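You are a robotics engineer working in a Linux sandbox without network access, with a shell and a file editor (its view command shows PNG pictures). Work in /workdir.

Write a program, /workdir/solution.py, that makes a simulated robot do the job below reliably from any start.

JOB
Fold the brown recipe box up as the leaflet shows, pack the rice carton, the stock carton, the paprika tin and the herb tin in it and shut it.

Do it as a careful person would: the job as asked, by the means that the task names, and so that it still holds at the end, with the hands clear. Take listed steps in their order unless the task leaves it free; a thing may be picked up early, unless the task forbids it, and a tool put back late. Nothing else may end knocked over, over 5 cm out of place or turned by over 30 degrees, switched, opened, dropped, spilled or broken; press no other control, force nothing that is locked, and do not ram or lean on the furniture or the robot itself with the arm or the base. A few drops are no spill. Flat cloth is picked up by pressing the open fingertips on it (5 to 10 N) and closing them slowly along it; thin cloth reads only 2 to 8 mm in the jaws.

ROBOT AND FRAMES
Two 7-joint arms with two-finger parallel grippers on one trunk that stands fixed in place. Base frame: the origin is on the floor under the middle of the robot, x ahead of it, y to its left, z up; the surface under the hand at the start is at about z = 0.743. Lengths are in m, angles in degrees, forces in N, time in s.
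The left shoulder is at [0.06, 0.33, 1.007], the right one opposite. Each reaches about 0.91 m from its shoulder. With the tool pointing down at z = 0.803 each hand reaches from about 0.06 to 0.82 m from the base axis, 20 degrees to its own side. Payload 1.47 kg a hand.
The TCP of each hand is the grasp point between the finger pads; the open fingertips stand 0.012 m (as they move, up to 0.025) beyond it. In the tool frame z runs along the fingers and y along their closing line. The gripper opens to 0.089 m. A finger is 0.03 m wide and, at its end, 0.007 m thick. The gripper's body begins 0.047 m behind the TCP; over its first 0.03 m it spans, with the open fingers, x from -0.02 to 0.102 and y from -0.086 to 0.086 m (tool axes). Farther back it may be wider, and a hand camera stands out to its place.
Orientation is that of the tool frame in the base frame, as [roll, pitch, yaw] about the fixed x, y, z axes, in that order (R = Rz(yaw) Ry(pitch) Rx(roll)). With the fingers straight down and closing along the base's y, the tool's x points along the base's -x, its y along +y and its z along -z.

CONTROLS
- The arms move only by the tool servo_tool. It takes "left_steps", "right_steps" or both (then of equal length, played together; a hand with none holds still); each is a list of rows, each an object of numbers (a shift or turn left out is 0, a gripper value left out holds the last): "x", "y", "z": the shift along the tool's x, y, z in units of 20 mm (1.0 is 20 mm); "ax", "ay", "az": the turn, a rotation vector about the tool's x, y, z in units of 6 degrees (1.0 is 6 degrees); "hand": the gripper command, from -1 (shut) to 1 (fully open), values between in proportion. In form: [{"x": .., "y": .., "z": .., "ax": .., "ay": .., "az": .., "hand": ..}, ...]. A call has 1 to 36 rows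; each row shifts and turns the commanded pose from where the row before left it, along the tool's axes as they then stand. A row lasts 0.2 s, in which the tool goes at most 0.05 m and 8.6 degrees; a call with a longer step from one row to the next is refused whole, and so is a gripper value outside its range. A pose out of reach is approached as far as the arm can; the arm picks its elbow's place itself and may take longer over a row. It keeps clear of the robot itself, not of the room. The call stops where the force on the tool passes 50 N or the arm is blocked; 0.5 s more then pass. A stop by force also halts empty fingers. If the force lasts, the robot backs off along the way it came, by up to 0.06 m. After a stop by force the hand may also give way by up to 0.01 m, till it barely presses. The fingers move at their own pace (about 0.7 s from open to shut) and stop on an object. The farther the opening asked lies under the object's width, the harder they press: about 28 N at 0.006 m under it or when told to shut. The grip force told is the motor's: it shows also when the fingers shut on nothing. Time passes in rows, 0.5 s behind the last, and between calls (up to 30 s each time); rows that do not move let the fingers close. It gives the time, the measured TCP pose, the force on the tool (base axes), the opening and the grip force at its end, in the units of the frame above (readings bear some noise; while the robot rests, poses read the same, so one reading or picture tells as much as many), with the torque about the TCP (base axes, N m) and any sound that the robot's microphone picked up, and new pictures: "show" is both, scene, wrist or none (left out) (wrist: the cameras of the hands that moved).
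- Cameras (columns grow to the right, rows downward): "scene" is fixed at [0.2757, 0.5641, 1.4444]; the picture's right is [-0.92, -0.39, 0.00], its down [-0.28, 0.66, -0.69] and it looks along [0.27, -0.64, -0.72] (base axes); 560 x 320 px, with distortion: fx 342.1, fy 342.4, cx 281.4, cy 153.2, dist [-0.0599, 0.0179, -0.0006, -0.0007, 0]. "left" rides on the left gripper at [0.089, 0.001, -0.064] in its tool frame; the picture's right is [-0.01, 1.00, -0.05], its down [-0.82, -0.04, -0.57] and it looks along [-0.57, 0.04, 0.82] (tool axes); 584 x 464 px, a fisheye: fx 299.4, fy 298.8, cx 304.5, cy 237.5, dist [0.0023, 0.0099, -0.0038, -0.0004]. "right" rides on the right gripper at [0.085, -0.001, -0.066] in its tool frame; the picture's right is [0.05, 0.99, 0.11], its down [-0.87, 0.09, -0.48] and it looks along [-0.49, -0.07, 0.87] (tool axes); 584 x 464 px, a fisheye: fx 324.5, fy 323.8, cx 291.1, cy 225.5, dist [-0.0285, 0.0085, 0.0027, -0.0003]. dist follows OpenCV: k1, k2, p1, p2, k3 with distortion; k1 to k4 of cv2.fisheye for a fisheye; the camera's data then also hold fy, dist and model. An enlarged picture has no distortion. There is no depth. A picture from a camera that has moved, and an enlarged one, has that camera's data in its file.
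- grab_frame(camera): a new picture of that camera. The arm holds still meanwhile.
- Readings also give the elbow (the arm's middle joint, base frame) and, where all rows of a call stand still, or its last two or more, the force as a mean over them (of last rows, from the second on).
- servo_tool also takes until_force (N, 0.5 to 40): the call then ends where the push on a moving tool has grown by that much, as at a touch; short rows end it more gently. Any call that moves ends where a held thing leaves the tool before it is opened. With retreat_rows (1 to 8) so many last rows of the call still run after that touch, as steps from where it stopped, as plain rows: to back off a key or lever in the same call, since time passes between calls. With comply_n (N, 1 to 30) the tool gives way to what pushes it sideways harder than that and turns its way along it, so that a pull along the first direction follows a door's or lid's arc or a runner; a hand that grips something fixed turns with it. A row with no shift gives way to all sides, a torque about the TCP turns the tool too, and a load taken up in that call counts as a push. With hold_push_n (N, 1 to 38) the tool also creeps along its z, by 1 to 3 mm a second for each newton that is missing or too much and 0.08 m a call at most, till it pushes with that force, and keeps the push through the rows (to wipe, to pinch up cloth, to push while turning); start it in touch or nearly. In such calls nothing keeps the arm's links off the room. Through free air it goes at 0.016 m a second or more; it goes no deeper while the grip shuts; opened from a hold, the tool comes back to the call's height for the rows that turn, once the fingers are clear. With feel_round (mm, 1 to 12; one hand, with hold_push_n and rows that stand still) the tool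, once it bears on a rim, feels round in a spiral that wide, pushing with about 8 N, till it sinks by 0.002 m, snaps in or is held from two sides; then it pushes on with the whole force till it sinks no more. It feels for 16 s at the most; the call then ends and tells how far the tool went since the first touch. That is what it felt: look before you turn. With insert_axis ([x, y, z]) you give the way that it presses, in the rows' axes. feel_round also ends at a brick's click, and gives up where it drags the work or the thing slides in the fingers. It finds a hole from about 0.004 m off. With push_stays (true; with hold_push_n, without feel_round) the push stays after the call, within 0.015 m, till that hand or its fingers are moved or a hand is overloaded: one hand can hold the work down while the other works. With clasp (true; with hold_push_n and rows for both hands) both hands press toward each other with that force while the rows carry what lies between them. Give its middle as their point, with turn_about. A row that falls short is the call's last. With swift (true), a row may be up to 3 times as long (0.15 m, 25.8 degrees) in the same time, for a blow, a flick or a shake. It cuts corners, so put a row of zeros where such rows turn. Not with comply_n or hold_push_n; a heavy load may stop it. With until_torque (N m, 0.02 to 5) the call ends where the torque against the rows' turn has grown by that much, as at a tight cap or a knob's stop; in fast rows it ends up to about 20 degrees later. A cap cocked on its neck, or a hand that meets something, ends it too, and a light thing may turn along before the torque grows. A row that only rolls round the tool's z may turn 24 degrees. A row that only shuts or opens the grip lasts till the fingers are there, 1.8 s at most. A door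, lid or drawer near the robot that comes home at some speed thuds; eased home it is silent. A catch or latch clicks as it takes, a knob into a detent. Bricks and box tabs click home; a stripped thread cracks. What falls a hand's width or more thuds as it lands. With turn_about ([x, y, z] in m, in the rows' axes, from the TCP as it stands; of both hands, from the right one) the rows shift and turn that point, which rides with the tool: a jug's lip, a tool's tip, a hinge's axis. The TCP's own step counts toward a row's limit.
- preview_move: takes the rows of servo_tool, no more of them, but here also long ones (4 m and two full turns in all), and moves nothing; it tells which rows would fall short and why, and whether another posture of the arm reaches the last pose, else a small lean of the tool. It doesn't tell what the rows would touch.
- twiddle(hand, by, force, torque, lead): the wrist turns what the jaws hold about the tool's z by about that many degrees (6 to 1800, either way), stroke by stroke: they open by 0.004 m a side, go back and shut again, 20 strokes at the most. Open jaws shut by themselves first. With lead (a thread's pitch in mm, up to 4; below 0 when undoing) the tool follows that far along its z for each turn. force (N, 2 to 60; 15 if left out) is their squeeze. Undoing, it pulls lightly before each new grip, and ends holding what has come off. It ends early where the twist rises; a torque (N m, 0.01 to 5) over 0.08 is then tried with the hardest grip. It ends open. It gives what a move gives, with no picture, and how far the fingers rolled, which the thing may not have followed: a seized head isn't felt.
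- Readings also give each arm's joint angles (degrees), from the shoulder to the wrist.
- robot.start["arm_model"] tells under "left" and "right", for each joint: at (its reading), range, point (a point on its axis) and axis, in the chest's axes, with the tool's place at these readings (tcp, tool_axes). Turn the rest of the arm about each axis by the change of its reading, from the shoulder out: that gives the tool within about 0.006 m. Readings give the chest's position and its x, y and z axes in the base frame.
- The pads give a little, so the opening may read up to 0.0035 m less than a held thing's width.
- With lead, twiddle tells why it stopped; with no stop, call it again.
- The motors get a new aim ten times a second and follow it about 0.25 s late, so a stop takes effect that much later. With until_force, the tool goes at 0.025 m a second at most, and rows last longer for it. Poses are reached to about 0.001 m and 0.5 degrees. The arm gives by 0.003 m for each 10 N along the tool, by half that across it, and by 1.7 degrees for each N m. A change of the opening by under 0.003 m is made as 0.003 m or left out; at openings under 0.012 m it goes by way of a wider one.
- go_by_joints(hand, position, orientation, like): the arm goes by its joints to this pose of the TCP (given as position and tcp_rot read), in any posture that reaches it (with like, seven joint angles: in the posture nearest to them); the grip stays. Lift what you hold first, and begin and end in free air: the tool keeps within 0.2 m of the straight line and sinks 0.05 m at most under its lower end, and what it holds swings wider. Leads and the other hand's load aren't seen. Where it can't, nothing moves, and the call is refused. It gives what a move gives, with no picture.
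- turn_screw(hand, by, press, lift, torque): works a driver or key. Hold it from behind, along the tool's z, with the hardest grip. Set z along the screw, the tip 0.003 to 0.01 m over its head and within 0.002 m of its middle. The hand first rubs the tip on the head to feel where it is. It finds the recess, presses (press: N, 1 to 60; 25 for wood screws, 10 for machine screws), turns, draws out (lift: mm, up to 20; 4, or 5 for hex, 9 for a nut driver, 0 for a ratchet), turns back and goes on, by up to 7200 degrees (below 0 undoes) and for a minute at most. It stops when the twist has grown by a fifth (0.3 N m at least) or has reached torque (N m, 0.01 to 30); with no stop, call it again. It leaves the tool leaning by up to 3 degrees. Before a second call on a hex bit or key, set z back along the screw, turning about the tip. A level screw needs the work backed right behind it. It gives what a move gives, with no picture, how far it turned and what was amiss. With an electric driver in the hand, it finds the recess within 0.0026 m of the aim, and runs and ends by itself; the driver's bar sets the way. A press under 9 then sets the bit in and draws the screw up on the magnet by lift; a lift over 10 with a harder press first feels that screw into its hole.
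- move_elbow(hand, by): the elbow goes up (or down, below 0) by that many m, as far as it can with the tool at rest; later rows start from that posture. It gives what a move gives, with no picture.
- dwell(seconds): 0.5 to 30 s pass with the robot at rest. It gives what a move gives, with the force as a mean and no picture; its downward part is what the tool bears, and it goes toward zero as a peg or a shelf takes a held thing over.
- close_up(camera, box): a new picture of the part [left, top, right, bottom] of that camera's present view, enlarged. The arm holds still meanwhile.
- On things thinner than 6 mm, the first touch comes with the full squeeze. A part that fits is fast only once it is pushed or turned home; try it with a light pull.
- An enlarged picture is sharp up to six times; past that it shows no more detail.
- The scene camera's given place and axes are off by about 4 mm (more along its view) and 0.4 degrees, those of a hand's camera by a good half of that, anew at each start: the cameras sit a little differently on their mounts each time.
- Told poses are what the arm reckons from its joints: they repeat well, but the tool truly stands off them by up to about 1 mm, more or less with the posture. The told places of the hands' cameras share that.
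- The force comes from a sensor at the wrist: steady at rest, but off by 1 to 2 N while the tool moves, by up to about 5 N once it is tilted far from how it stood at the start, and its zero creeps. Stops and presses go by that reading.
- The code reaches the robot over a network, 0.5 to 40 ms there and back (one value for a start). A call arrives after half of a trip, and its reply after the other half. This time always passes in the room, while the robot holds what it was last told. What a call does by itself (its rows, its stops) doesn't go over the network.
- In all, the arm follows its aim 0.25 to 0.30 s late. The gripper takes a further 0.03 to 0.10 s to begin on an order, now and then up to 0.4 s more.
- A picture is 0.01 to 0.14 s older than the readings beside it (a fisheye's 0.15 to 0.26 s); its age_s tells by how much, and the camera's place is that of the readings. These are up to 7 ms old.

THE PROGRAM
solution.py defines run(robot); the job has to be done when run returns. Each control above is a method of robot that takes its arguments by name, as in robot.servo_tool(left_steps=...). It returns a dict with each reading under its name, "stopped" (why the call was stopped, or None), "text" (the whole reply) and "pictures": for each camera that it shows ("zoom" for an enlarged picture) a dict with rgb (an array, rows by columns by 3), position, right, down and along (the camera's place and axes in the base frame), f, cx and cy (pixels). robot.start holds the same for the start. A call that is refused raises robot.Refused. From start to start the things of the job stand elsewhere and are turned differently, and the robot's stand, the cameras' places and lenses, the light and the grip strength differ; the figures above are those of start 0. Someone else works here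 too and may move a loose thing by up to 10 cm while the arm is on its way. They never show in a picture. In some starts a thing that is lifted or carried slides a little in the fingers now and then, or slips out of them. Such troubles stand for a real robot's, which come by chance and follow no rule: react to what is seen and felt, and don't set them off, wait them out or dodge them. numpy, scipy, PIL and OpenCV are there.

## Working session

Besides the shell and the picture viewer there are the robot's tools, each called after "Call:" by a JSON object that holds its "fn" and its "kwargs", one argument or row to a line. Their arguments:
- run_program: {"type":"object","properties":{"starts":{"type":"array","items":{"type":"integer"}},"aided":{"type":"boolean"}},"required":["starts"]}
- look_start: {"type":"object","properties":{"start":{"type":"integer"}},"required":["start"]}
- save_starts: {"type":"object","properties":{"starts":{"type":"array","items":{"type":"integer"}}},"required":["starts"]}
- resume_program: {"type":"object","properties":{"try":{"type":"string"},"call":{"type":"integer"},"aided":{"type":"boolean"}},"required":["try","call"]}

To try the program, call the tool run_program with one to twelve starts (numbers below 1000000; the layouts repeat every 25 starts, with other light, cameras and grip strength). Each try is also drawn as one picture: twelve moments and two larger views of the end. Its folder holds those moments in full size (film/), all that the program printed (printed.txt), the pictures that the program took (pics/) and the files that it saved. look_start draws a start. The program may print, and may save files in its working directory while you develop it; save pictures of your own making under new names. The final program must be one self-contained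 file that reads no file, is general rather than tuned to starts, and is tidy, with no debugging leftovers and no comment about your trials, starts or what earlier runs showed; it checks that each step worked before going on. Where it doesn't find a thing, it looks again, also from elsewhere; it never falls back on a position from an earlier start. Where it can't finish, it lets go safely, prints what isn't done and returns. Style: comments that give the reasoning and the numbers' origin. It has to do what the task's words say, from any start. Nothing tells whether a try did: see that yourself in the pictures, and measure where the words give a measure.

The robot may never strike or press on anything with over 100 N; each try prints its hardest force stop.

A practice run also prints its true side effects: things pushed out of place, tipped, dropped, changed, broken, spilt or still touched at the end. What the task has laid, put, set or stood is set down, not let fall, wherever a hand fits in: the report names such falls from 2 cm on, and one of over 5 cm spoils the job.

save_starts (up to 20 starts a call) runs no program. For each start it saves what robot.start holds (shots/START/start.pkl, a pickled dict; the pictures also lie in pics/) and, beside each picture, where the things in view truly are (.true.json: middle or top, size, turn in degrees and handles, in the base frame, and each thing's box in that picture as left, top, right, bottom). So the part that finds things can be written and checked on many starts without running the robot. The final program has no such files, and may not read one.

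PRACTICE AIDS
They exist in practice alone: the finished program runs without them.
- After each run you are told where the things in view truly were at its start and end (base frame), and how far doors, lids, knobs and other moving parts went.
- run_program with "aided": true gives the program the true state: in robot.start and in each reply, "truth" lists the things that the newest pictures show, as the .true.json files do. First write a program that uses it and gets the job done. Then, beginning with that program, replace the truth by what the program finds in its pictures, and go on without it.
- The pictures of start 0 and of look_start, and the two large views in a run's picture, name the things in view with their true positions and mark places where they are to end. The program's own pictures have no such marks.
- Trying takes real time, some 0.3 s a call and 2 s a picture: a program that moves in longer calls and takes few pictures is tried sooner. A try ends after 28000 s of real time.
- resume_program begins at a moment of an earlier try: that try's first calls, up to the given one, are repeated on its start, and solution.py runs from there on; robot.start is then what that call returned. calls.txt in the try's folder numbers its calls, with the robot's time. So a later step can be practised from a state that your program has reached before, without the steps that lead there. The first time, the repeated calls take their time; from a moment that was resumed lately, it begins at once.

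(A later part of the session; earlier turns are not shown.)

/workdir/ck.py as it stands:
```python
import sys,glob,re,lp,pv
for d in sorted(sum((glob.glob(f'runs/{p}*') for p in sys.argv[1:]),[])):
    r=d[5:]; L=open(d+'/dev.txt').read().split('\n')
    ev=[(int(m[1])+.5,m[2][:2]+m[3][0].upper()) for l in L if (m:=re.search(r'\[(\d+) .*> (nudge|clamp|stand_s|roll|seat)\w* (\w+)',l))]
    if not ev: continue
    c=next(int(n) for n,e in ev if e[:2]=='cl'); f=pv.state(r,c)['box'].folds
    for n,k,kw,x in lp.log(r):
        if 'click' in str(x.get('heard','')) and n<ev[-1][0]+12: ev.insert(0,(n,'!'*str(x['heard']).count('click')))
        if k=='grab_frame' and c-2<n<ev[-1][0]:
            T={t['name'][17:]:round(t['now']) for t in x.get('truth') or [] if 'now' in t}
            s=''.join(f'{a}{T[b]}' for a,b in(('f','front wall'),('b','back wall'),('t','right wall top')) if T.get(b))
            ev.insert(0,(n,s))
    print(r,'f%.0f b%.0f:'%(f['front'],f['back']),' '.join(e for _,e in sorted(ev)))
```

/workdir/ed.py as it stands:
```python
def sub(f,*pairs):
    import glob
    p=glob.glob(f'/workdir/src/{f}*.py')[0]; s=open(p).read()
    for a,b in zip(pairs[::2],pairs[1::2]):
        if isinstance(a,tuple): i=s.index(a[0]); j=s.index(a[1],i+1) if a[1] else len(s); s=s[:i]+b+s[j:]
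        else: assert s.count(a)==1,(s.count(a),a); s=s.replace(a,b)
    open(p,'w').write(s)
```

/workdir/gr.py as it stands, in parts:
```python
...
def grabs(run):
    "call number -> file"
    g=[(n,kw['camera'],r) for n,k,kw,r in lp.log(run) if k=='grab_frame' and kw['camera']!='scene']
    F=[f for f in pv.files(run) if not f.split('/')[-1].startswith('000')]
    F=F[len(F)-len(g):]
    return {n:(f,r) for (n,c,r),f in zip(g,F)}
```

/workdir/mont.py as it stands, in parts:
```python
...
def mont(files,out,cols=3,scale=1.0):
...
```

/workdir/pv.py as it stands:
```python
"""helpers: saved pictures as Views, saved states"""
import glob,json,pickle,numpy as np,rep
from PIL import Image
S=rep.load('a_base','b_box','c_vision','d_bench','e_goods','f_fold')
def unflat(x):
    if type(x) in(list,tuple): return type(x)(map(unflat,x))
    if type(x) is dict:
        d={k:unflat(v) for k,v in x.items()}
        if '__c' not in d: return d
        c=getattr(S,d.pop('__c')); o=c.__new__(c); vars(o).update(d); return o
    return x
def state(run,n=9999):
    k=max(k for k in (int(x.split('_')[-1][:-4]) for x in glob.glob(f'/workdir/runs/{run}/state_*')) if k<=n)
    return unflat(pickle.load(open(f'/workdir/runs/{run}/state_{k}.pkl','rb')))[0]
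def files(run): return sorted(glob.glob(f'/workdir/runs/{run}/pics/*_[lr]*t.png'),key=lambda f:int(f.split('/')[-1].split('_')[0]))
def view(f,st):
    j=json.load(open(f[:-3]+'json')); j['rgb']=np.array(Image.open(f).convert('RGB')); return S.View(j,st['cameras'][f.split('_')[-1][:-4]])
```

```bash
cd /workdir && python sm.py 063; python ck.py 063; cat lg.sh lp.py dv.py ed.py; ls runs | tail -14
```

```text
228 380 724s |LASkASkASkslslsl|W|E|S|P/kv/kv/kv/kD|G|Ztk  Traceback (most recent call last):
  File "solution.py", line 1883, in run
    try: _run(LOG)
         ~~~~^^^^^
  File "solution.py", line 1787, in run
    step(bench)
    ~~~~^^^^^^^
  File "solution.py", line 1827, in g
    r=f(*a,**k)
  File "solution.py", line 1760, in shut_lid
    felt_level = tuck_in(bench, hand)
  File "solution.py", line 1827, in g
    r=f(*a,**k)
  File "solution.py", line 1712, in tuck_in
    first = max(55, 101 - box.folds["lid"])
                          ~~~~~~~~~^^^^^^^
KeyError: 'lid'
229 408 982s |LASkASkslsl|W|E|S|P/kykykykykykykyky  Stopped: the stock carton could not be packed
231 420 772s |LASkslsl|W|E|S|P/pppypkv/kv/pyppypkv/pyk|G|Ztk  Traceback (most recent call last):
  File "solution.py", line 1883, in run
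    try: _run(LOG)
         ~~~~^^^^^
  File "solution.py", line 1787, in run
    step(bench)
    ~~~~^^^^^^^
  File "solution.py", line 1827, in g
    r=f(*a,**k)
  File "solution.py", line 1760, in shut_lid
    felt_level = tuck_in(bench, hand)
  File "solution.py", line 1827, in g
    r=f(*a,**k)
  File "solution.py", line 1712, in tuck_in
    first = max(55, 101 - box.folds["lid"])
                          ~~~~~~~~~^^^^^^^
KeyError: 'lid'
233 151 252s |LASpppppp  Stopped: the rice carton could not be moved aside
236 357 712s |LASkASksl|W|E|S|P/kv/kv/kv/ppkD|G|Ztk  Traceback (most recent call last):
  File "solution.py", line 1883, in run
    try: _run(LOG)
         ~~~~^^^^^
  File "solution.py", line 1787, in run
    step(bench)
    ~~~~^^^^^^^
  File "solution.py", line 1827, in g
    r=f(*a,**k)
  File "solution.py", line 1760, in shut_lid
    felt_level = tuck_in(bench, hand)
  File "solution.py", line 1827, in g
    r=f(*a,**k)
  File "solution.py", line 1712, in tuck_in
    first = max(55, 101 - box.folds["lid"])
                          ~~~~~~~~~^^^^^^^
KeyError: 'lid'
237 396 735s |LASkASkASkslslslsl|W|E|S|P/k/kv/kv/kD|G|Ztk  Traceback (most recent call last):
  File "solution.py", line 1883, in run
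    try: _run(LOG)
         ~~~~^^^^^
  File "solution.py", line 1787, in run
    step(bench)
    ~~~~^^^^^^^
  File "solution.py", line 1827, in g
    r=f(*a,**k)
  File "solution.py", line 1760, in shut_lid
    felt_level = tuck_in(bench, hand)
  File "solution.py", line 1827, in g
    r=f(*a,**k)
  File "solution.py", line 1712, in tuck_in
    first = max(55, 101 - box.folds["lid"])
                          ~~~~~~~~~^^^^^^^
KeyError: 'lid'
238 342 693s |LASkslsl|W|E|S|P/kv/kv/kv/k|G|Ztk  Traceback (most recent call last):
  File "solution.py", line 1883, in run
    try: _run(LOG)
         ~~~~^^^^^
  File "solution.py", line 1787, in run
    step(bench)
    ~~~~^^^^^^^
  File "solution.py", line 1827, in g
    r=f(*a,**k)
  File "solution.py", line 1760, in shut_lid
    felt_level = tuck_in(bench, hand)
  File "solution.py", line 1827, in g
    r=f(*a,**k)
  File "solution.py", line 1712, in tuck_in
    first = max(55, 101 - box.folds["lid"])
                          ~~~~~~~~~^^^^^^^
KeyError: 'lid'
239 215 446s |LASkASkslsl|W|E|S  Stopped: the tabs of the right side wall are not in their slots
247 218 443s |LASppkslsl|W|E|Sncuprouprot ['20:herb  moved 16', '215: the force on the tool passe'] Stopped: the left hand found nothing to press on
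248 357 703s |LASppkASkslsl|W|E|S|P/kv/kv/kv/k|G|Ztk  Traceback (most recent call last):
  File "solution.py", line 1883, in run
    try: _run(LOG)
         ~~~~^^^^^
  File "solution.py", line 1787, in run
    step(bench)
    ~~~~^^^^^^^
  File "solution.py", line 1827, in g
    r=f(*a,**k)
  File "solution.py", line 1760, in shut_lid
    felt_level = tuck_in(bench, hand)
  File "solution.py", line 1827, in g
    r=f(*a,**k)
  File "solution.py", line 1712, in tuck_in
    first = max(55, 101 - box.folds["lid"])
                          ~~~~~~~~~^^^^^^^
KeyError: 'lid'
252 180 399s |LASkASkslsl|W|E|Sncupro  Stopped: the right inner wall jams
255 385 759s |LASppkASkslsl|W|E|S|P/kv/kv/kv/k|G|Ztk  Traceback (most recent call last):
  File "solution.py", line 1883, in run
    try: _run(LOG)
         ~~~~^^^^^
  File "solution.py", line 1787, in run
    step(bench)
    ~~~~^^^^^^^
  File "solution.py", line 1827, in g
    r=f(*a,**k)
  File "solution.py", line 1760, in shut_lid
    felt_level = tuck_in(bench, hand)
  File "solution.py", line 1827, in g
    r=f(*a,**k)
  File "solution.py", line 1712, in tuck_in
    first = max(55, 101 - box.folds["lid"])
                          ~~~~~~~~~^^^^^^^
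KeyError: 'lid'
063_start228 f77 b76: nuL f76 f76 clL f89b88 stR roR f89b88t71 stL roL seL !! seR !!
063_start229 f76 b77: nuL f75 f75 clL f87b89 stR roR f87b89t72 stL roL seL !! seR !!
063_start231 f76 b77: nuL f75 f75 clL f88b90 stR roR f87b89t74 stL roL seL !! seR !!
063_start236 f76 b75: nuL f76 f76 clL f89b88 stR roR f89b87t71 stL roL seL !! seR !!
063_start237 f75 b78: nuL f74 f74 clL f85b88 stR roR f85b88t72 stL roL seL !! seR !!
063_start238 f75 b74: nuL f74 f74 clL f88b89 stR roR f88b88t73 stL roL seL !! seR !!
063_start239 f76 b75: nuL f75 f75 clL f89b89 stR roR f89b88t71 stL roL seL !! seR !!
063_start247 f75 b76: nuL f74 f74 clL f87b90 stR roR f87b90t72 stL roL seL !!
063_start248 f77 b75: nuL f76 f76 clL f88b89 stR roR f88b86t73 stL roL seL !! seR !!
063_start252 f75 b76: nuL f74 f74 clL f87b89 stR roR
063_start255 f76 b76: nuL f76 f76 clL f90b89 stR roR f88b88t71 stL roL seL !! seR !!
#!/bin/bash
# lg.sh run [from [to]] : compact dev log
sed -e 's/array(//g; s/\])/]/g; s/np.float64//g; s/  */ /g; s/\[ /[/g; s/ \]/]/g' runs/$1/dev.txt | awk -v a=${2:-0} -v b=${3:-9999} '{n=substr($1,2)+0; if(n>=a&&n<=b)print}' | cut -c1-${W:-230}
"""lp.py run a b [hands]: tips in the box frame (u right, v back, up), opening, force"""
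import pickle,sys,glob,rep,numpy as np
S=rep.load('a_base','b_box'); np.set_printoptions(precision=1,suppress=True,linewidth=250)
def log(run):
    f=open(f'/workdir/runs/{run}/log.pkl','rb'); L=[]
    while 1:
        try: L.append(pickle.load(f))
        except EOFError: return L
def box(run,n):
    k=max(k for k in (int(x.split('_')[-1][:-4]) for x in glob.glob(f'/workdir/runs/{run}/state_*')) if k<=n)
    b=pickle.load(open(f'/workdir/runs/{run}/state_{k}.pkl','rb'))[0]['box']; return S.Box(b['origin'],b['heading'],b['size'],b['folds'])
if __name__=='__main__':
    run,a,b=sys.argv[1],int(sys.argv[2]),int(sys.argv[3]); H=[h for h in S.HANDS if len(sys.argv)<5 or h[0] in sys.argv[4]]; B=box(run,b); print(np.array(B.size)*1000,B.origin*1000,round(B.heading,1))
    c=lambda v,f='%.0f':' '.join(f%x for x in v)
    for n,k,kw,r in log(run):
        if a<=n<=b and 'left_position' in r:
            s=f"{n} {r['time_s']:.0f}s {len(kw.get('left_steps',()))}r"
            for h in H:
                p=S.Pose(r[h+'_position'],S.Rotation.from_euler('xyz',r[h+'_tcp_rot'],degrees=True).as_matrix(),r[h+'_width'])
                s+=f" |{h[0].upper()} {c((p.tip-B.origin)@B.axes*1000,'%.1f')} w{p.opening*1000:.1f} g{r[h+'_grasp_force']:.0f} F {c(np.array(r[h+'_force'])@B.axes,'%.1f')}"
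                if len(sys.argv)>4 and 'j' in sys.argv[4]: s+=' J '+c(r[h+'_joint angles'])
            print(s,r.get('heard',''),(r['stopped'] or '')[:40])
"""dv.py first last [try call [pre]] -> dev solution.py"""
import sys,glob,py_compile
a=sys.argv[1:]; s=''.join(open(f).read() for f in sorted(glob.glob('src/*.py')))+open('dev/w.py').read()
st=open(f'runs/{a[2]}/state_{a[3]}.pkl','rb').read() if len(a)>2 else None
s+=f'FIRST,LAST,N0,PRE,STATE={a[0]},{a[1]},{a[3] if st else 0},{a[4] if len(a)>4 else None!r},{st!r}\n'
open('solution.py','w').write(s); py_compile.compile('solution.py',doraise=True)
def sub(f,*pairs):
    import glob
    p=glob.glob(f'/workdir/src/{f}*.py')[0]; s=open(p).read()
    for a,b in zip(pairs[::2],pairs[1::2]):
        if isinstance(a,tuple): i=s.index(a[0]); j=s.index(a[1],i+1) if a[1] else len(s); s=s[:i]+b+s[j:]
        else: assert s.count(a)==1,(s.count(a),a); s=s.replace(a,b)
    open(p,'w').write(s)
061_start208
062_start208
063_start228
063_start229
063_start231
063_start233
063_start236
063_start237
063_start238
063_start239
063_start247
063_start248
063_start252
063_start255
```

```bash
cd /workdir && python - <<'E'
from ed import sub
sub('f_','box.folds["lid"])','box.folds.get("lid", 0))')
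E
W=150 ./lg.sh 063_start233 0 60 | head -40; python lp.py 063_start233 18 45 | cut -c1-170
```

```text
[14 21s] fit 8 0.90 at [588.2 -31.7] 32.2 err ([1.2, -0.7], 0.2, 0) 
[17 30s] fit 8 0.90 at [588.2 -31.7] 32.2 err None 
[17 30s] item rice carton ([538.8, -268.6], [103.3, 50.7, 30.2]) err ([0.8, -0.6], 0, [1.3, -0.3, 2.2])
[17 30s] item stock carton ([568. , 330.2], [73. , 42.3, 25.4]) err ([0. , 1.2], 0, [2. , 1.3, 0.4])
[17 30s] item paprika tin ([770.7, -277.], [50.1, 50.1, 32.2]) err ([0.7, 0.], 0, [1.1, 1.1, 1.2])
[17 30s] item herb tin ([721.7, 260.5], [50.6, 50.6, 32.1]) err ([0.7, 0.5], 0, [1.6, 1.6, 1.1])
[17 30s] > lay_out
[17 30s] > set_aside rice carton
[18 36s] > pick rice carton
[20 42s] item rice carton None err None
[20 42s] item rice carton None err None
[34 65s] item rice carton ([538.8, -268.3], [103.4, 50.4, 30.6]) err ([0.8, -0.3], 0, [1.4, -0.6, 2.6])
[36 69s] > pick rice carton
[38 74s] item rice carton None err None
[38 74s] item rice carton None err None
[54 101s] item rice carton ([539. , -268.5], [103.2, 50.5, 30.8]) err ([1. , -0.5], 0, [1.2, -0.5, 2.8])
[55 104s] > pick rice carton
[57 109s] item rice carton None err None
[57 109s] item rice carton None err None
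[216.  133.7  57.5] [588.2 -31.7 744.4] 32.2
18 36s 6r |L -406.4 33.8 195.9 w0.0 g17 F -0.0 0.1 0.2 |R 0.9 20.0 52.9 w0.0 g19 F -0.2 0.1 0.1  
19 42s 23r |L -406.1 33.7 196.0 w0.0 g18 F 0.0 0.2 0.1 |R 174.3 -167.3 84.6 w70.8 g0 F -0.2 0.1 0.1  
21 46s 19r |L -406.1 33.7 196.0 w0.0 g17 F 0.0 0.2 0.2 |R 151.9 -317.7 195.7 w0.0 g19 F -0.2 0.4 0.3  
22 48s 0r |L -406.5 33.9 195.9 w0.0 g17 F 0.4 0.2 0.0 |R 151.5 -317.4 195.8 w0.0 g19 F -0.5 0.5 0.3  
23 50s 10r |L -191.0 75.1 296.1 w0.0 g17 F -0.0 -0.2 0.2 |R 96.3 -105.2 295.3 w0.0 g19 F -0.3 0.2 0.0  
26 54s 14r |L -154.4 134.9 295.8 w0.0 g17 F 0.1 0.0 0.1 |R 133.1 -46.3 295.3 w0.0 g19 F -0.1 0.4 0.1  
29 57s 14r |L -215.9 91.3 295.8 w0.0 g18 F 0.2 0.2 0.1 |R 121.9 -121.7 295.4 w0.0 g19 F -0.1 0.2 0.3  
32 65s 36r |L -270.8 -51.4 295.6 w0.0 g17 F 0.1 0.1 0.1 |R 16.3 -233.0 295.8 w0.0 g19 F -0.1 0.4 0.1  
35 68s 7r |L -406.5 33.1 196.6 w0.0 g18 F 0.4 -0.1 0.2 |R 16.1 -232.9 295.8 w0.0 g19 F -0.1 0.2 0.0  
36 69s 0r |L -406.1 33.0 196.1 w0.0 g18 F 0.1 0.0 0.3 |R 16.3 -232.8 295.7 w0.0 g19 F -0.0 0.1 0.1  
37 74s 23r |L -406.1 33.4 196.5 w0.0 g18 F 0.1 0.2 0.2 |R 174.2 -167.6 84.0 w69.9 g0 F -0.1 0.2 0.3  
39 79s 19r |L -406.0 33.4 196.5 w0.0 g17 F 0.2 0.3 0.0 |R 152.0 -318.2 195.4 w0.0 g18 F -0.3 0.3 0.2  
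40 80s 0r |L -406.2 33.5 196.5 w0.0 g17 F 0.2 0.1 0.0 |R 151.3 -317.7 195.2 w0.0 g18 F -0.2 0.1 0.2  
41 84s 10r |L -191.2 75.3 296.1 w0.0 g17 F 0.0 0.0 -0.1 |R 96.1 -105.5 294.8 w0.0 g18 F -0.1 0.4 0.5  
44 87s 14r |L -154.4 135.2 296.6 w0.0 g18 F 0.1 0.2 -0.1 |R 133.8 -46.3 295.3 w0.0 g18 F -0.2 0.2 0.3  
45 88s 1r |L -153.6 134.5 295.3 w0.0 g17 F 0.0 0.2 -0.1 |R 133.7 -46.3 295.3 w0.0 g18 F -0.1 0.2 0.2  
```

```bash
cd /workdir && cat dev/w.py; cat sm.py; cat ck.py
```

```text
# ---- dev wrapper: logs to dev.txt, makes no calls of its own
import pickle, time, traceback
np.set_printoptions(precision=1, suppress=True, linewidth=250)
def say(*a):
    with open('dev.txt','a') as o: print(f'[{LOG.n} {LOG.t:.0f}s]',*a,file=o)
class Log:
    def __init__(s,r): s.r=r; s.n=N0; s.start=r.start; s.Refused=r.Refused; s.t=0; s.T={}; s.fresh={}
    def __getattr__(s,k):
        f=getattr(s.r,k)
        def g(*a,**kw):
            s.n+=1; r=f(*a,**kw); s.t=r.get('time_s',s.t)
            if k!='grab_frame': s.fresh={}
            for t in (r.get('truth') or []) if r.get('pictures') else []: s.T[t['name']]=s.fresh[t['name']]=t
            with open('log.pkl','ab') as o: pickle.dump((s.n,k,kw,{x:v for x,v in r.items() if x!='pictures'}),o)
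            if k=='servo_tool':
                ex=[l for l in r['text'].split('\n') if l and not l.startswith(('time','left_','right_','chest','left joints','right joints')) and 'as was asked' not in l]
                if ex: say('   #',str(ex)[:200])
            return r
        return g
def short(n): return n.replace('brown recipe box ','').replace('wall top','top').replace(' wall','').replace(' flap','')
def compare(b,tag):
    T=LOG.fresh; t=T.get('brown recipe box'); F={short(k):v['now'] for k,v in T.items() if 'now' in v}
    ab=lambda k:''.join(w[0] for w in k.split()) if ' ' in k else k
    say(tag,'at',b.origin[:2]*1000,'%.1f'%b.heading,'err',t and ((b.origin-t['centre'])[:2]*1000,round(wrap(b.heading-t['yaw']-90),1),t['tilt']),
        ' '.join(f'{ab(k)}={v:.0f}'+(f'({b.folds[k]-v:+.0f})' if k in b.folds else '') for k,v in sorted(F.items()) if abs(v)>1.5))
def hook(owner,name,after=None,save=False):
    f=owner[name] if isinstance(owner,dict) else getattr(owner,name)
    def g(*a,**k):
        if not after: say('>',name,*[x for x in a[1:] if isinstance(x,(str,int,float))])
        if save:
            b=a[0]; st={x:v for x,v in vars(b).items() if x not in('robot','arms','latest')},{x:v for x,v in vars(b.arms).items() if x not in('robot','reply')}
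            with contextlib.suppress(Exception): pickle.dump(flat(st),open(f'state_{LOG.n}.pkl','wb'))
        r=f(*a,**k)
        try: after and after(r,*a,**k)
        except Exception as e: say('hook',repr(e))
        return r
    g.__name__=name
    owner.__setitem__(name,g) if isinstance(owner,dict) else setattr(owner,name,g)
def flat(x):
    if type(x) in(list,tuple): return type(x)(map(flat,x))
    if type(x) is dict: return {k:flat(v) for k,v in x.items()}
    if type(x).__name__ in('Pose','Box','Item','Table','Camera','Grasp'): return {'__c':type(x).__name__,**flat(vars(x))}
    return x
def unflat(x):
    if type(x) in(list,tuple): return type(x)(map(unflat,x))
    if type(x) is dict:
        d={k:unflat(v) for k,v in x.items()}
        if '__c' not in d: return d
        c=globals()[d.pop('__c')]; o=c.__new__(c); vars(o).update(d); return o
    return x
def item_seen(r,views,item,*a,**k):
    t=LOG.fresh.get(item.name) or LOG.T.get(item.name)
    say('  item',item.name,r and (r.foot[:2]*1000,r.size*1000),'err',r and t and ((r.foot-t['centre'])[:2]*1000,0 if r.round else round(wrap(r.heading-t['yaw']-90,180)),(r.size-np.array(t['size'])[[1,0,2]])*1000))
def snap(bench,tag=''):
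    b=bench.box; c=SCENE; P=b.origin+UP*0.07-c['position']; z=P@c['along']; u,v=c['cx']+c['f']*(P@c['right'])/z,c['cy']+c['f']*(P@c['down'])/z; r=0.12*c['f']/z
    T={t['name']:t for t in LOG.close_up(camera='scene',box=[int(x) for x in (max(0,u-r*1.7),max(0,v-r),min(560,u+r*1.7),min(320,v+r))]).get('truth') or []}
    f=lambda v:' '.join('%.0f'%x for x in v); t=T.get('brown recipe box'); A=bench.arms
    say(tag,' '.join(f"{h[0].upper()} {f((A.measured(h).tip-b.origin)@b.axes*1000)} F {np.array(A.reply[h+'_force'])@b.axes}" for h in HANDS),
        t and ((np.array(t['centre'])-b.origin)@b.axes*1000,round(wrap(t['yaw']+90-b.heading)),t['tilt']),
        ' '.join(f"{short(k)[:4]}={v['now']:.0f}" for k,v in sorted(T.items()) if short(k) in WATCH),
        ' '.join(f"{k[:2]} {f(((np.array(v['centre'])-t['centre'])@turn(UP,t['yaw'])*1000)[:2])}" for k,v in sorted(T.items()) if k in PRINTS and t))
WATCH=('lid','tuck','front','back')
def split(bench,n):
    """from now on, long calls are cut into pieces with a picture after each"""
    global SCENE
    SCENE={k:np.array(v) for k,v in LOG.grab_frame(camera='scene')['pictures']['scene'].items() if k in('position','along','right','down','f','cx','cy')}
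    play=Arms.play
    def cut(s,paths,step=ROW_SHIFT,**o):
        if step>0.007 or o: return play(s,paths,step,**o)
        F=s.fill(paths,step)
        for i in range(1,len(F['left']),n):
            play(s,{h:p[i:i+n] for h,p in F.items()}); snap(bench)
    Arms.play=cut
_run=run
def run(robot):
    global LOG,STEPS
    LOG=Log(robot); G=globals()
    hook(G,'fit_box',lambda r,*a,**k:compare(r[0],'  fit %d %.2f'%(len(a[0]),r[1])))
    hook(G,'fit_item',item_seen)
    for n in HOOKS.split():
        if n in G: hook(G,n,save=True)
    STEPS=tuple((n,G.get(f.__name__,f)) for n,f in STEPS)[FIRST:LAST+1]
    if STATE:
        init=Bench.__init__
        def again(s,r):
            init(s,r); a,b=unflat(pickle.loads(STATE)); vars(s).update(a); vars(s.arms).update(b)
        Bench.__init__=again
    if PRE: STEPS=(('pre',lambda bench:(G.update(bench=bench),exec(PRE,G))),)+STEPS
    try: _run(LOG)
    except Exception: print(traceback.format_exc()[-700:])
    LOG.grab_frame(camera='scene'); say('end',{short(k):round(v['now']) for k,v in LOG.fresh.items() if 'now' in v})
HOOKS='lay_out raise_walls fold_ears fold_sides pack fold_wings slide raise_back_wall raise_front_wall hold_front_wall fold_ear nudge_back_wall clamp_ears stand_side_up roll_side_in seat_tabs pack_item pick carry shove set_aside fold_wing shut_lid tuck_in set_down drag look_inside'
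"""sm.py prefix: one-line story per try + unexplained moves of goods"""
import sys,glob,re,numpy as np,lp
AB=dict(lay_out='|L',raise_walls='|W',fold_ears='|E',fold_sides='|S',pack='|P',fold_wings='|G',shut_lid='|Z',slide='sl',raise_back_wall='bw',raise_front_wall='fw',hold_front_wall='h',fold_ear='e',nudge_back_wall='n',clamp_ears='c',stand_side_up='up',roll_side_in='ro',seat_tabs='t',pack_item='/',pick='p',carry='y',shove='v',set_aside='AS',fold_wing='w',tuck_in='tk',stand_clear='CLEAR',set_down='d',drag='D',look_inside='')
for d in sorted(glob.glob(f'runs/{sys.argv[1]}*')):
    L=open(d+'/dev.txt').read().split('\n'); s=' '.join(AB.get(m[1],m[1]) for l in L if (m:=re.search(r'\] > (\w+)',l)))
    s=s.replace('h e e h e e','').replace('n c up ro up ro t t','').replace('p y y d','k').replace('p y d','k').replace('bw fw','').replace('w w','').replace(' ','')
    r=d[5:]; last={}; ev=[]; used=set()
    for n,k,kw,x in lp.log(r):
        h=str(x.get('heard',''))
        if h.replace('click','').strip(', '): ev.append(f'{n}:{h}')
        if x.get('stopped') and 'until_force' not in kw and 'left the tool' not in x['stopped']: ev.append(f"{n}:{x['stopped'].split(':')[-1][:28]}")
        for t in (x.get('truth') or []) if k=='grab_frame' else []:
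            if t['name'].endswith(('tin','carton','recipe box')):
                c=np.array(t['centre']); o=last.get(t['name'])
                if o is not None and abs(c[2]-o[2])<.02 and t['name'] not in used and np.linalg.norm(c-o)>0.008: ev.append(f"{n}:{t['name'][:5]} moved {np.linalg.norm(c-o)*1000:.0f}")
                last[t['name']]=c; used.discard(t['name'])
        for nm,c in last.items():
            if any(h+'_position' in x and np.linalg.norm((x[h+'_position']-c)*(1,1,2 if 'box' in nm else 1))<(0.25 if 'box' in nm else 0.06) for h in('left','right')): used.add(nm)
    print(r[9:],L[-2].split(']')[0][1:],s,ev or '',open(d+'/printed.txt').read().strip()[-700:].split('. Not done')[0].replace('The box is folded, packed and shut.','OK'))
import sys,glob,re,lp,pv
for d in sorted(sum((glob.glob(f'runs/{p}*') for p in sys.argv[1:]),[])):
    r=d[5:]; L=open(d+'/dev.txt').read().split('\n')
    ev=[(int(m[1])+.5,m[2][:2]+m[3][0].upper()) for l in L if (m:=re.search(r'\[(\d+) .*> (nudge|clamp|stand_s|roll|seat)\w* (\w+)',l))]
    if not ev: continue
    c=next(int(n) for n,e in ev if e[:2]=='cl'); f=pv.state(r,c)['box'].folds
    for n,k,kw,x in lp.log(r):
        if 'click' in str(x.get('heard','')) and n<ev[-1][0]+12: ev.insert(0,(n,'!'*str(x['heard']).count('click')))
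        if k=='grab_frame' and c-2<n<ev[-1][0]:
            T={t['name'][17:]:round(t['now']) for t in x.get('truth') or [] if 'now' in t}
            s=''.join(f'{a}{T[b]}' for a,b in(('f','front wall'),('b','back wall'),('t','right wall top')) if T.get(b))
            ev.insert(0,(n,s))
    print(r,'f%.0f b%.0f:'%(f['front'],f['back']),' '.join(e for _,e in sorted(ev)))
```

```bash
cd /workdir && cat gr.py; cat mont.py; python - <<'E'
import gr
g=gr.grabs('063_start233'); print(g[20][0])
g=gr.grabs('063_start229'); print(sorted(g)[-30:])
E
W=170 ./lg.sh 063_start229 225 275; sed -n '/^PRINTS/,$p' src/c_vision.py
```

```text
import pv,lp,numpy as np,cv2,glob,re
S=pv.S
def grabs(run):
    "call number -> file"
    g=[(n,kw['camera'],r) for n,k,kw,r in lp.log(run) if k=='grab_frame' and kw['camera']!='scene']
    F=[f for f in pv.files(run) if not f.split('/')[-1].startswith('000')]
    F=F[len(F)-len(g):]
    return {n:(f,r) for (n,c,r),f in zip(g,F)}
import sys
from PIL import Image, ImageDraw
def mont(files,out,cols=3,scale=1.0):
    ims=[Image.open(f).convert('RGB') for f in files]
    ims=[im.resize((int(im.width*scale),int(im.height*scale)),Image.LANCZOS) for im in ims]
    w=max(i.width for i in ims);h=max(i.height for i in ims)
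    rows=(len(ims)+cols-1)//cols
    W=Image.new('RGB',(w*cols,h*rows))
    for i,im in enumerate(ims):
        ImageDraw.Draw(im).text((3,3),files[i].split('/')[-1],fill=(255,255,0))
        W.paste(im,((i%cols)*w,(i//cols)*h))
    W.save(out)
if __name__=='__main__':
    mont(sys.argv[4:],sys.argv[1],int(sys.argv[2]),float(sys.argv[3]))
/workdir/runs/063_start233/pics/026_right.png
[148, 149, 155, 173, 211, 212, 216, 222, 234, 238, 245, 257, 263, 270, 282, 287, 293, 305, 310, 317, 329, 334, 341, 354, 360, 367, 380, 385, 392, 403]
[230 505s] > look_inside right
[234 518s] item stock carton ([661.2, -161.9], [66. , 35.7, 29.7]) err ([-5.8, 6.1], 0, [-0. , -1.3, 3.7])
[235 519s] > pick stock carton
[238 531s] item stock carton ([667.6, -167.2], [66. , 35.7, 29.7]) err ([0.6, 0.8], 1, [-0. , -1.3, 3.7])
[241 536s] > carry right
[245 547s] fit 1 0.53 at [480.5 22.5] 8.3 err ([3.5, -21.5], 0.3, 0) back=89(+0) front=89(-4) llw=9 rbe=90(+0) rfe=90(+0) ri=86(+4) ro=90(+0) rt=93(-3)
[245 547s] fit 1 0.22 at [503.3 -59.1] 18.3 err ([26.3, -103.1], 10.3, 0) back=89(+0) front=89(-4) llw=9 rbe=90(+0) rfe=90(+0) ri=86(+4) ro=90(+0) rt=93(-3)
[245 547s] > carry right
[247 551s] > set_down
[248 553s] > carry right
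[253 570s] > look_inside right
[257 582s] item stock carton ([657.8, -158.9], [66. , 35.7, 29.7]) err ([-9.2, 6.1], 0, [-0. , -1.3, 3.7])
[258 584s] > pick stock carton
[263 598s] item stock carton ([668.3, -164.5], [66. , 35.7, 29.7]) err ([1.3, 0.5], 1, [-0. , -1.3, 3.7])
[266 603s] > carry right
[270 615s] fit 1 0.51 at [480.3 22.3] 8.4 err ([3.3, -21.7], 0.4, 0) back=89(+0) front=89(-4) llw=9 rbe=90(+0) rfe=90(+0) ri=86(+4) ro=90(+0) rt=93(-3)
[270 615s] fit 1 0.35 at [491.2 -50.9] 8.5 err ([14.2, -94.9], 0.5, 0) back=89(+0) front=89(-4) llw=9 rbe=90(+0) rfe=90(+0) ri=86(+4) ro=90(+0) rt=93(-3)
[270 615s] > carry right
[272 618s] > set_down
[273 621s] > carry right
PRINTS = {
    "rice carton": lambda red, blue: (blue > 0.25) & (red < -0.1),
    "stock carton": lambda red, blue: (blue < -0.38) & (red > -0.1) & (red < -0.5 * blue),
    "paprika tin": lambda red, blue: (red > 0.38) & (np.abs(blue) < 0.9 * red),
    "herb tin": lambda red, blue: (red < -0.2) & (blue < 0.0),
}
# Blur rounds a patch's corners by about three pixels, which is this much on the table.
ROUNDING = 0.003
# How far a size may change in a fit. One view cannot tell size from distance; only a scan measures it.
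KNOWN, UNKNOWN = 0.0001, 0.03


class Item:
    """A carton (a block) or a tin (a drum). Its size is (length, width, height); at heading 0
    the length lies along x."""

    def __init__(self, name, foot, heading, size):
        self.name, self.foot, self.heading, self.size = name, np.array(foot, float), heading, np.array(size, float)
        self.round = name.endswith("tin")

    def moved(self, foot, heading):
        return Item(self.name, foot, heading, self.size)

    def outline(self, share_of_height=0.0):
        angles = np.arange(0, 360, 10)
        shape = np.c_[cos(angles), sin(angles)] if self.round else vec((1, 1), (-1, 1), (-1, -1), (1, -1))
        return self.foot + at_height(shape / 2, share_of_height) * self.size @ turn(UP, self.heading).T

    def printed(self):
        """Points that span the coloured part of the top and of the whole, less ROUNDING on every
        side. A carton is printed all over, a tin only inside its rim."""
        size = self.size * (0.955 if self.round else 1) - 2 * ROUNDING
        core = Item(self.name, self.foot + UP * (self.size[2] if self.round else ROUNDING), self.heading, size)
        if self.round:
            return core.outline(), core.outline()
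        return core.outline(1.0), np.vstack([core.outline(1.0), core.outline()])


def print_mask(view, name):
    return ndimage.binary_opening(PRINTS[name](*np.moveaxis(view.chroma, 2, 0)), np.ones((2, 2))) & view.valid


class Patch:
    """An item's coloured patch in a view, as how far it reaches (m) in each of 24 directions."""

    WAYS = np.array([cos(np.arange(0, 360, 15)), sin(np.arange(0, 360, 15))])

    def __init__(self, view, item):
        self.eye, self.shaded, self.in_view = view.pose()[0], view.shaded, np.zeros(24, bool)
        self.toward = item.foot + UP * item.size[2] - self.eye
        self.across = np.linalg.svd(self.toward[None])[2][1:].T @ self.WAYS
        labels, _ = ndimage.label(ndimage.binary_closing(print_mask(view, item.name), iterations=3))
        pixels = np.argwhere(labels)
        near = pixels[np.linalg.norm(np.cross(view.rays(pixels[:, ::-1]), self.toward), axis=1) < 0.035]
        if len(near) < 25:
            return
        patch = labels == np.bincount(labels[tuple(near.T)]).argmax()
        # Glare pales glossy print, so the item may reach as far as a trace of its hue or the glare does.
        pale = cv2.blur(view.chroma, (3, 3)) @ unit(view.chroma[patch].mean(0)) > 0.15
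        glare = ndimage.binary_dilation(patch, iterations=70, mask=pale | (view.rgb.max(2) > 250))
        spans, with_glare = (self.spans(view.rays(np.argwhere(mask)[:, ::-1])) for mask in (patch, glare))
        self.in_view = ndimage.binary_erosion(view.valid, iterations=5)[patch][spans.argmax(0)]
        # Blur washes out the outermost pixel.
        pixel = np.linalg.norm(self.toward) / view.focal[0]
        self.least = spans.max(0) + pixel
        self.most = np.maximum(self.least, with_glare.max(0))

    def spans(self, rays):
        return rays @ self.across * (self.toward @ self.toward / (rays @ self.toward))[:, None]

    def errors(self, top, whole):
        top, spans = (self.spans(points - self.eye).max(0) + ROUNDING for points in (top, whole))
        if self.shaded:
            # Dark sides lose their colour, so the patch may end anywhere on them.
            spans = np.clip(self.least, top, spans)
        within = np.clip(spans, self.least, self.most)
        # Between these bounds the item's edge is most likely near one of them.
        doubt = np.minimum(within - self.least, self.most - within)
        return (spans - within + 0.1 * doubt)[self.in_view]


def fit_item(views, item, size_spread=KNOWN):
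    """Fits an item to its patches: in every view and every direction, the patch reaches as far
    as the item's farthest corner. None if it is not seen there."""
    patches = [patch for patch in (Patch(view, item) for view in views) if patch.in_view.any()]
    if sum(patch.in_view.sum() for patch in patches) < 16:
        return None
    start, spread = np.r_[item.foot[:2], item.heading, item.size], np.r_[0.05, 0.05, 200, [size_spread] * 3]

    def build(values):
        x, y, heading, length, width, height = values
        return Item(item.name, (x, y, item.foot[2]), heading, np.abs((length, length if item.round else width, height)))

    def errors(values):
        points = build(values).printed()
        return np.concatenate([patch.errors(*points) for patch in patches])

    best = min((optimize.least_squares(lambda v: np.r_[errors(v) / 0.0015, (v - start) / spread],
                                       start + (0, 0, turned, 0, 0, 0), x_scale=spread, loss="soft_l1")
                for turned in ((0,) if item.round else (0, 60, -60))), key=lambda result: result.cost)
    found = build(best.x)
    if found.size[1] > found.size[0]:
        found = Item(item.name, found.foot, found.heading + 90, found.size[[1, 0, 2]])
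    return found if np.median(np.abs(errors(best.x))) < 0.002 and found.size.min() > 0.015 else None


def search_item(views, item, size_spread=KNOWN):
    """Looks for an item all over the map. Its top shows at one place in every view."""
    layers = np.array([view.from_above(print_mask(view, item.name), item.foot[2] + item.size[2]) for view in views])
    votes = ndimage.gaussian_filter(np.nansum(layers, 0) / (np.isfinite(layers).sum(0) + 1), 0.012 / CELL)
    if votes.max() < 0.04:
        return None
    place = MAP[np.unravel_index(votes.argmax(), votes.shape)]
    return fit_item(views, item.moved((*place, item.foot[2]), item.heading), size_spread)


def measure_item(views, name, z):
    """Finds an item and its size in a scan, starting from a size between a tin's and a carton's."""
    return search_item(views, Item(name, (0, 0, z), 0.0, (0.07, 0.045, 0.029)), UNKNOWN)
```

```bash
cd /workdir && sed -n '1,/^PRINTS/p' src/c_vision.py; W=170 ./lg.sh 063_start229 195 226; python - <<'E'
import gr,mont
a=gr.grabs('063_start233'); g=gr.grabs('063_start229')
mont.mont([a[20][0],g[211][0],g[212][0],g[222][0]],'/tmp/m.png',2,0.9)
E
```

```text
# ---------------------------------------------------------------- seeing

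# A hand camera's stated place is off by about 2 mm (more along its view) and 0.2 degrees.
MOUNT_SPREAD = vec(0.002, 0.002, 0.003, 0.004, 0.004, 0.004)
# The map of the table: 3 mm cells over all that the hands can reach.
CELL = 0.003
MAP = np.stack(np.meshgrid(np.arange(0.15, 1.0, CELL), np.arange(-0.66, 0.66, CELL), indexing="ij"), -1)


def at_height(xy, z):
    return np.concatenate([xy, np.full((*np.shape(xy)[:-1], 1), z)], -1)


def cells(points):
    """Map cells of base-frame points, as (column, row) for OpenCV."""
    return np.round((np.asarray(points)[..., :2] - MAP[0, 0]) / CELL).astype(np.int32)[..., ::-1]


def footprint(outlines, margin=0.0):
    """The map cells within a margin of these convex outlines."""
    mask = np.zeros(MAP.shape[:2], np.uint8)
    for outline in outlines:
        cv2.fillConvexPoly(mask, cv2.convexHull(np.ascontiguousarray(cells(outline))), 1)
    return ndimage.distance_transform_edt(mask == 0) * CELL <= margin if mask.any() else mask > 0


class Camera:
    """What is learnt of a hand camera: the error of its mount, and the table's colour in it."""

    def __init__(self):
        self.mount, self.white = np.zeros(6), np.ones(3)


class View:
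    """One picture of a hand's fisheye camera."""

    def __init__(self, picture, camera):
        self.camera, self.rgb, self.shaded = camera, picture["rgb"].astype(np.float32), False
        self.stated = np.array(picture["position"]), np.column_stack([picture[k] for k in ("right", "down", "along")])
        self.focal, self.centre = vec(picture["f"], picture["fy"]), vec(picture["cx"], picture["cy"])
        self.distortion = np.polynomial.Polynomial([1.0, *picture["dist"]])
        # The fingers and the lens's rim are black, and the gripper's body fills the lowest rows.
        soft = cv2.blur(self.rgb, (3, 3))
        black = (soft.max(2) < 65) & (np.ptp(soft, axis=2) < 12)
        self.valid = ~ndimage.binary_dilation(ndimage.binary_opening(black, iterations=2), iterations=3)
        self.valid[int(0.82 * len(black)):] = False

    def allow_for_shade(self):
        """For a view into the box: its shadows are as black as the fingers, and their grain looks like colour."""
        self.rgb[cv2.blur(self.rgb, (3, 3)).max(2) < 50] = 0.2 * self.camera.white
        self.valid[:], self.shaded = True, True

    def pose(self, mount=None):
        mount = self.camera.mount if mount is None else mount
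        position, axes = self.stated
        return position + axes @ mount[:3], axes @ cv2.Rodrigues(mount[3:])[0]

    def project(self, points, mount=None):
        position, axes = self.pose(mount)
        local = (points - position) @ axes
        radius = np.linalg.norm(local[..., :2], axis=-1, keepdims=True) + 1e-12
        angle = np.minimum(np.arctan2(radius, local[..., 2:]), 1.5)
        return self.centre + self.focal * local[..., :2] / radius * angle * self.distortion(angle ** 2)

    def rays(self, pixels):
        flat = (pixels - self.centre) / self.focal
        radius = angle = np.linalg.norm(flat, axis=-1, keepdims=True) + 1e-12
        for _ in range(5):
            angle = np.minimum(radius / self.distortion(np.minimum(angle, 1.5) ** 2), 1.5)
        return np.concatenate([flat / radius * np.sin(angle), np.cos(angle)], -1) @ self.pose()[1].T

    def sample(self, image, pixels):
        """The image at these pixels; NaN where the picture shows nothing of the room."""
        image = image.astype(np.float32)
        image[~self.valid] = np.nan
        return cv2.remap(image, pixels.astype(np.float32), None, cv2.INTER_LINEAR, borderValue=[np.nan] * 3)

    def from_above(self, image, z):
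        return self.sample(image, self.project(at_height(MAP, z)))

    @property
    def colour(self):
        """Log colour against the table's: differences of its channels are free of shade and cast."""
        return np.log((self.rgb + 4) / (self.camera.white + 4))

    @property
    def chroma(self):
        """Log red and log blue over green."""
        return self.colour[..., ::2] - self.colour[..., 1:2]


def warmth(colour):
    """Red over blue: 0 on the table, 0.2 and more on brown card."""
    return colour[..., 0] - colour[..., 2]


def fuse(layers):
    """The median of several views' maps. What lies off the table's plane differs and drops out."""
    layers = np.sort(layers, axis=0)
    seen = np.isfinite(layers).sum(0, keepdims=True)
    return sum(np.take_along_axis(layers, np.maximum(i, 0), 0)[0] for i in ((seen - 1) // 2, seen // 2)) / 2


def balance(views, z):
    """The table is the large surface before the robot that is brightest in blue; its colour
    serves as white. The very brightest cells are the leaflet's."""
    before = (np.abs(MAP[..., 0] - 0.6) < 0.2) & (np.abs(MAP[..., 1]) < 0.38)
    for camera in {view.camera for view in views}:
        bright = []
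        for view in (view for view in views if view.camera is camera):
            rgb = view.from_above(view.rgb, z)[before]
            low, high = np.nanpercentile(rgb[:, 2], (72, 92))
            bright.append(np.median(rgb[(rgb[:, 2] >= low) & (rgb[:, 2] <= high)], axis=0))
        camera.white = np.median(unit(bright), axis=0) * np.linalg.norm(bright, axis=1).mean()


def hits(panels, eye, rays):
    """How far each ray goes before it meets the card; the panels are convex slabs."""
    first = np.full(len(rays), np.inf)
    for outline, normal in panels.values():
        sides = unit(np.cross(np.roll(outline, -1, 0) - outline, normal))
        planes = np.vstack([sides, normal, -normal])
        face = (outline[0] - eye) @ normal
        room = np.r_[np.sum((outline - eye) * sides, 1), CARD / 2 + face, CARD / 2 - face]
        slope = rays @ planes.T + 1e-12
        enter = np.where(slope < 0, room / slope, 0).max(1)
        leave = np.where(slope > 0, room / slope, np.inf).min(1)
        first = np.where(enter < leave, np.minimum(first, enter), first)
    return first


def card_edges(box):
    """Both ends of every edge of both faces of every panel."""
    return np.concatenate([np.stack([outline, np.roll(outline, -1, 0)], 1) + side * normal
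                           for outline, normal in box.panels().values() for side in (-CARD / 2, CARD / 2)])


class Outline:
    """Points on the box's expected silhouette in a view, each paired with the place within
    reach where the picture turns from card to table."""

    def __init__(self, view, box, reach):
        self.view, eye, panels, edges = view, view.pose()[0], box.panels(), card_edges(box)
        counts = np.ceil(np.linalg.norm(edges[:, 1] - edges[:, 0], axis=1) / 0.006).astype(int)
        edge = np.tile(np.repeat(np.arange(len(edges)), counts), 2)
        share = np.tile(np.concatenate([(np.arange(n) + 0.5) / n for n in counts]), 2)[:, None]
        along = edges[edge, 1] - edges[edge, 0]
        points = edges[edge, 0] + share * along
        pixels = view.project(points)
        normals = unit(view.project(points + 0.01 * along) - pixels + 1e-9)[:, ::-1] * (1, -1)
        normals[len(edge) // 2:] *= -1
        keep = np.isfinite(view.sample(view.rgb[..., 0], pixels[None])[0])
        for gap in (0.15, 2.0, 5.0):
            keep[keep] = np.isinf(hits(panels, eye, view.rays((pixels + gap * normals)[keep])))
        self.expected = np.count_nonzero(keep)
        metres = np.linalg.norm(points - eye, axis=1) / view.focal[0]
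        offsets = np.full(len(edge), np.nan)
        if self.expected:
            offsets[keep] = self._search(pixels[keep], normals[keep], reach / metres[keep])
        found = np.isfinite(offsets)
        self.edge, self.share, self.normals, self.metres = edge[found], share[found], normals[found], metres[found]
        self.targets = (pixels + offsets[:, None] * normals)[found]

    def _search(self, pixels, normals, reach):
        """Colour tells the card's edge from a shadow's; the blue channel then places it finely."""
        steps = np.arange(-reach.max() - 6, reach.max() + 6, 0.5)
        lines = pixels[:, None] + steps[:, None] * normals[:, None]
        card = self.view.sample(np.clip(cv2.blur(warmth(self.view.colour), (2, 2)), 0.02, 0.25), lines)
        drop = np.nan_to_num(ndimage.correlate1d(card, np.r_[[1] * 7, 0, 0, 0, [-1] * 7] / 7, axis=1))
        distance = np.abs(steps) / (reach[:, None] + 1)
        best = np.argmax(drop * (1 - 0.3 * distance) * (distance < 1), axis=1)
        rise = np.nan_to_num(np.gradient(self.view.sample(self.view.rgb[..., 2], lines), axis=1))
        rise = np.maximum(rise, 0) ** 3 * (np.abs(steps - steps[best, None]) <= 2.5) + 1e-9
        return np.where(drop[np.arange(len(best)), best] > 0.07, rise @ steps / rise.sum(1), np.nan)

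    def errors(self, edges, mount=None):
        """In metres, across the silhouette."""
        points = edges[self.edge, 0] * (1 - self.share) + edges[self.edge, 1] * self.share
        return np.sum((self.view.project(points, mount) - self.targets) * self.normals, 1) * self.metres


def fit_box(views, box, folds=(), reaches=(0.025, 0.012, 0.005, 0.003), height_doubt=None):
    """Moves the box, and turns the named folds, until its silhouette lies on the pictures'.
    With a height_doubt (m), its size, the table's height and the cameras' mounts are fitted too.
    Gives the box and the share of its silhouette that agrees within 2 mm."""
    survey = height_doubt is not None
    cameras = list({view.camera: None for view in views}) * survey
    start = np.r_[box.origin[:2], box.heading, [box.folds.get(name, 0.0) for name in folds]]
    spread = np.r_[0.01, 0.01, 5.0, [5.0] * len(folds)]
    if survey:
        start = np.concatenate([start, [box.origin[2], *box.size], *(camera.mount for camera in cameras)])
        spread = np.concatenate([spread, [height_doubt, 0.01, 0.01, 0.01], *[MOUNT_SPREAD / 4] * len(cameras)])

    def unpack(values):
        (x, y, heading), angles, rest = np.split(values, (3, 3 + len(folds)))
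        z, *size = rest[:4] if survey else (box.origin[2], *box.size)
        mounts = dict(zip(cameras, rest[4:].reshape(-1, 6)))
        return Box((x, y, z), heading, size, {**box.folds, **dict(zip(folds, angles))}), mounts

    def errors(change):
        trial, mounts = unpack(start + change * spread)
        edges = card_edges(trial)
        return np.concatenate([outline.errors(edges, mounts.get(outline.view.camera)) for outline in outlines])

    change, fitted = np.zeros(len(start)), box
    for reach in reaches:
        outlines = [Outline(view, fitted, reach) for view in views]
        change = optimize.least_squares(lambda c: np.r_[errors(c) / (reach / 3), c], change,
                                        loss="cauchy", max_nfev=15, ftol=1e-4).x
        fitted, mounts = unpack(start + change * spread)
        for camera, mount in mounts.items():
            camera.mount = mount
    return fitted, np.count_nonzero(np.abs(errors(change)) < 0.002) / max(40, sum(o.expected for o in outlines))


def search_box(views, box, headings):
    """The place and heading at which the panels that lie flat best cover the card in the map."""
    card = np.nan_to_num(np.clip(fuse([view.from_above(warmth(view.colour), box.origin[2]) for view in views])
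                                 / 0.1 - 1, -1, 1))
    middle, best = MAP[len(MAP) // 2, MAP.shape[1] // 2], (-np.inf, None)
    for heading in headings:
        panels = Box((*middle, 0), heading, box.size, box.folds).panels().values()
        outlines = [outline for outline, _ in panels if outline[:, 2].max() < 1.2 * box.height]
        inside = footprint(outlines)
        around = footprint(outlines, 0.04) & ~inside
        score = cv2.filter2D(card, -1, inside / inside.sum() - around / around.sum(), borderType=cv2.BORDER_CONSTANT)
        if score.max() > best[0]:
            place = MAP[np.unravel_index(score.argmax(), score.shape)]
            best = score.max(), Box((*place, box.origin[2]), heading, box.size, box.folds)
    return best[1]


class Table:
    """The clear part of the table: its front and side edges and the foot of the leaflet's board,
    each as (direction toward the inside, place along that direction)."""

    def __init__(self, views, z, covered):
        """covered: the map cells of the box and the goods, whose edges are not the table's."""
        colour = cv2.GaussianBlur(fuse([view.from_above(view.colour, z) for view in views]), (3, 3), 0)
        colour[covered] = np.nan
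        bare = cv2.blur(np.float32(np.abs(np.diff(colour, axis=2)).max(2) < 0.06), (5, 5)) > 0.25

        def edge_finder(image):
            """Finds the straight line along which the image most often rises toward the inside."""
            slope = np.nan_to_num(np.stack(np.gradient(image), -1))
            sharp = bare & (np.linalg.norm(slope, axis=2) > 0.015)

            def edge(inward, near, far):
                way = vec(cos(inward), sin(inward))
                votes, places = np.histogram(MAP[sharp] @ way, np.arange(near, far, 0.001),
                                             weights=np.clip(slope[sharp] @ way, -0.08, 0.08))
                votes = ndimage.gaussian_filter1d(votes, 2)
                return votes.max(), inward, places[votes.argmax()] + 0.0005
            return edge

        # The table is brighter than the floor and the cupboards, and warmer than white paper.
        rim, foot = edge_finder(colour[..., 2]), edge_finder(2 * np.minimum(warmth(colour), 0.02))
        edges = max(((rim(a, 0.21, 0.52), rim(a + 90, -0.55, -0.2), rim(a - 90, -0.55, -0.2))
                     for a in np.arange(-20, 20, 0.2)), key=lambda found: sum(edge[0] for edge in found))
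        _, self.heading, self.front = edges[0]
        leaflet = max(foot(self.heading + a, -self.front - 0.7, -self.front - 0.44) for a in range(168, 193))
        self.edges = [(vec(cos(inward), sin(inward)), place) for _, inward, place in (*edges, leaflet)]

    def depth(self, points, edges=slice(None)):
        """How far points lie inside the nearest of these edges."""
        return np.min([points[..., :2] @ way - place for way, place in self.edges[edges]], axis=0)


# The goods are told by their print: tests on log(red / green) and log(blue / green).
PRINTS = {
[196 428s] > seat_tabs right 4
[201 433s] # ['heard: click, click']
[212 455s] fit 2 0.80 at [477. 44.3] 8.5 err ([-0. , 1.3], 0.5, 0) lfe=90(+0) li=87(+3) llw=9 lo=90(+0) lt=93(-3) rfe=90(+0) ri=86(+4) ro=90(+0) rt=93(-3)
[212 455s] > pack
[212 455s] > pack_item stock carton
[214 464s] > pick stock carton
[216 469s] item stock carton ([667.1, -168.5], [66. , 35.7, 29.7]) err ([1.1, 0.5], 0, [-0. , -1.3, 3.7])
[219 474s] > carry right
[222 484s] fit 1 0.58 at [479.4 21.7] 8.3 err ([2.4, -21.3], 0.3, 0) back=89(+0) front=89(-4) llw=9 rbe=90(+0) rfe=90(+0) ri=86(+4) ro=90(+0) rt=93(-3)
[222 484s] fit 1 0.37 at [487.1 -30.5] 8.3 err ([10.1, -73.5], 0.3, 0) back=89(+0) front=89(-4) llw=9 rbe=90(+0) rfe=90(+0) ri=86(+4) ro=90(+0) rt=93(-3)
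[222 484s] > carry right
[223 486s] > set_down
[224 488s] > carry right
```

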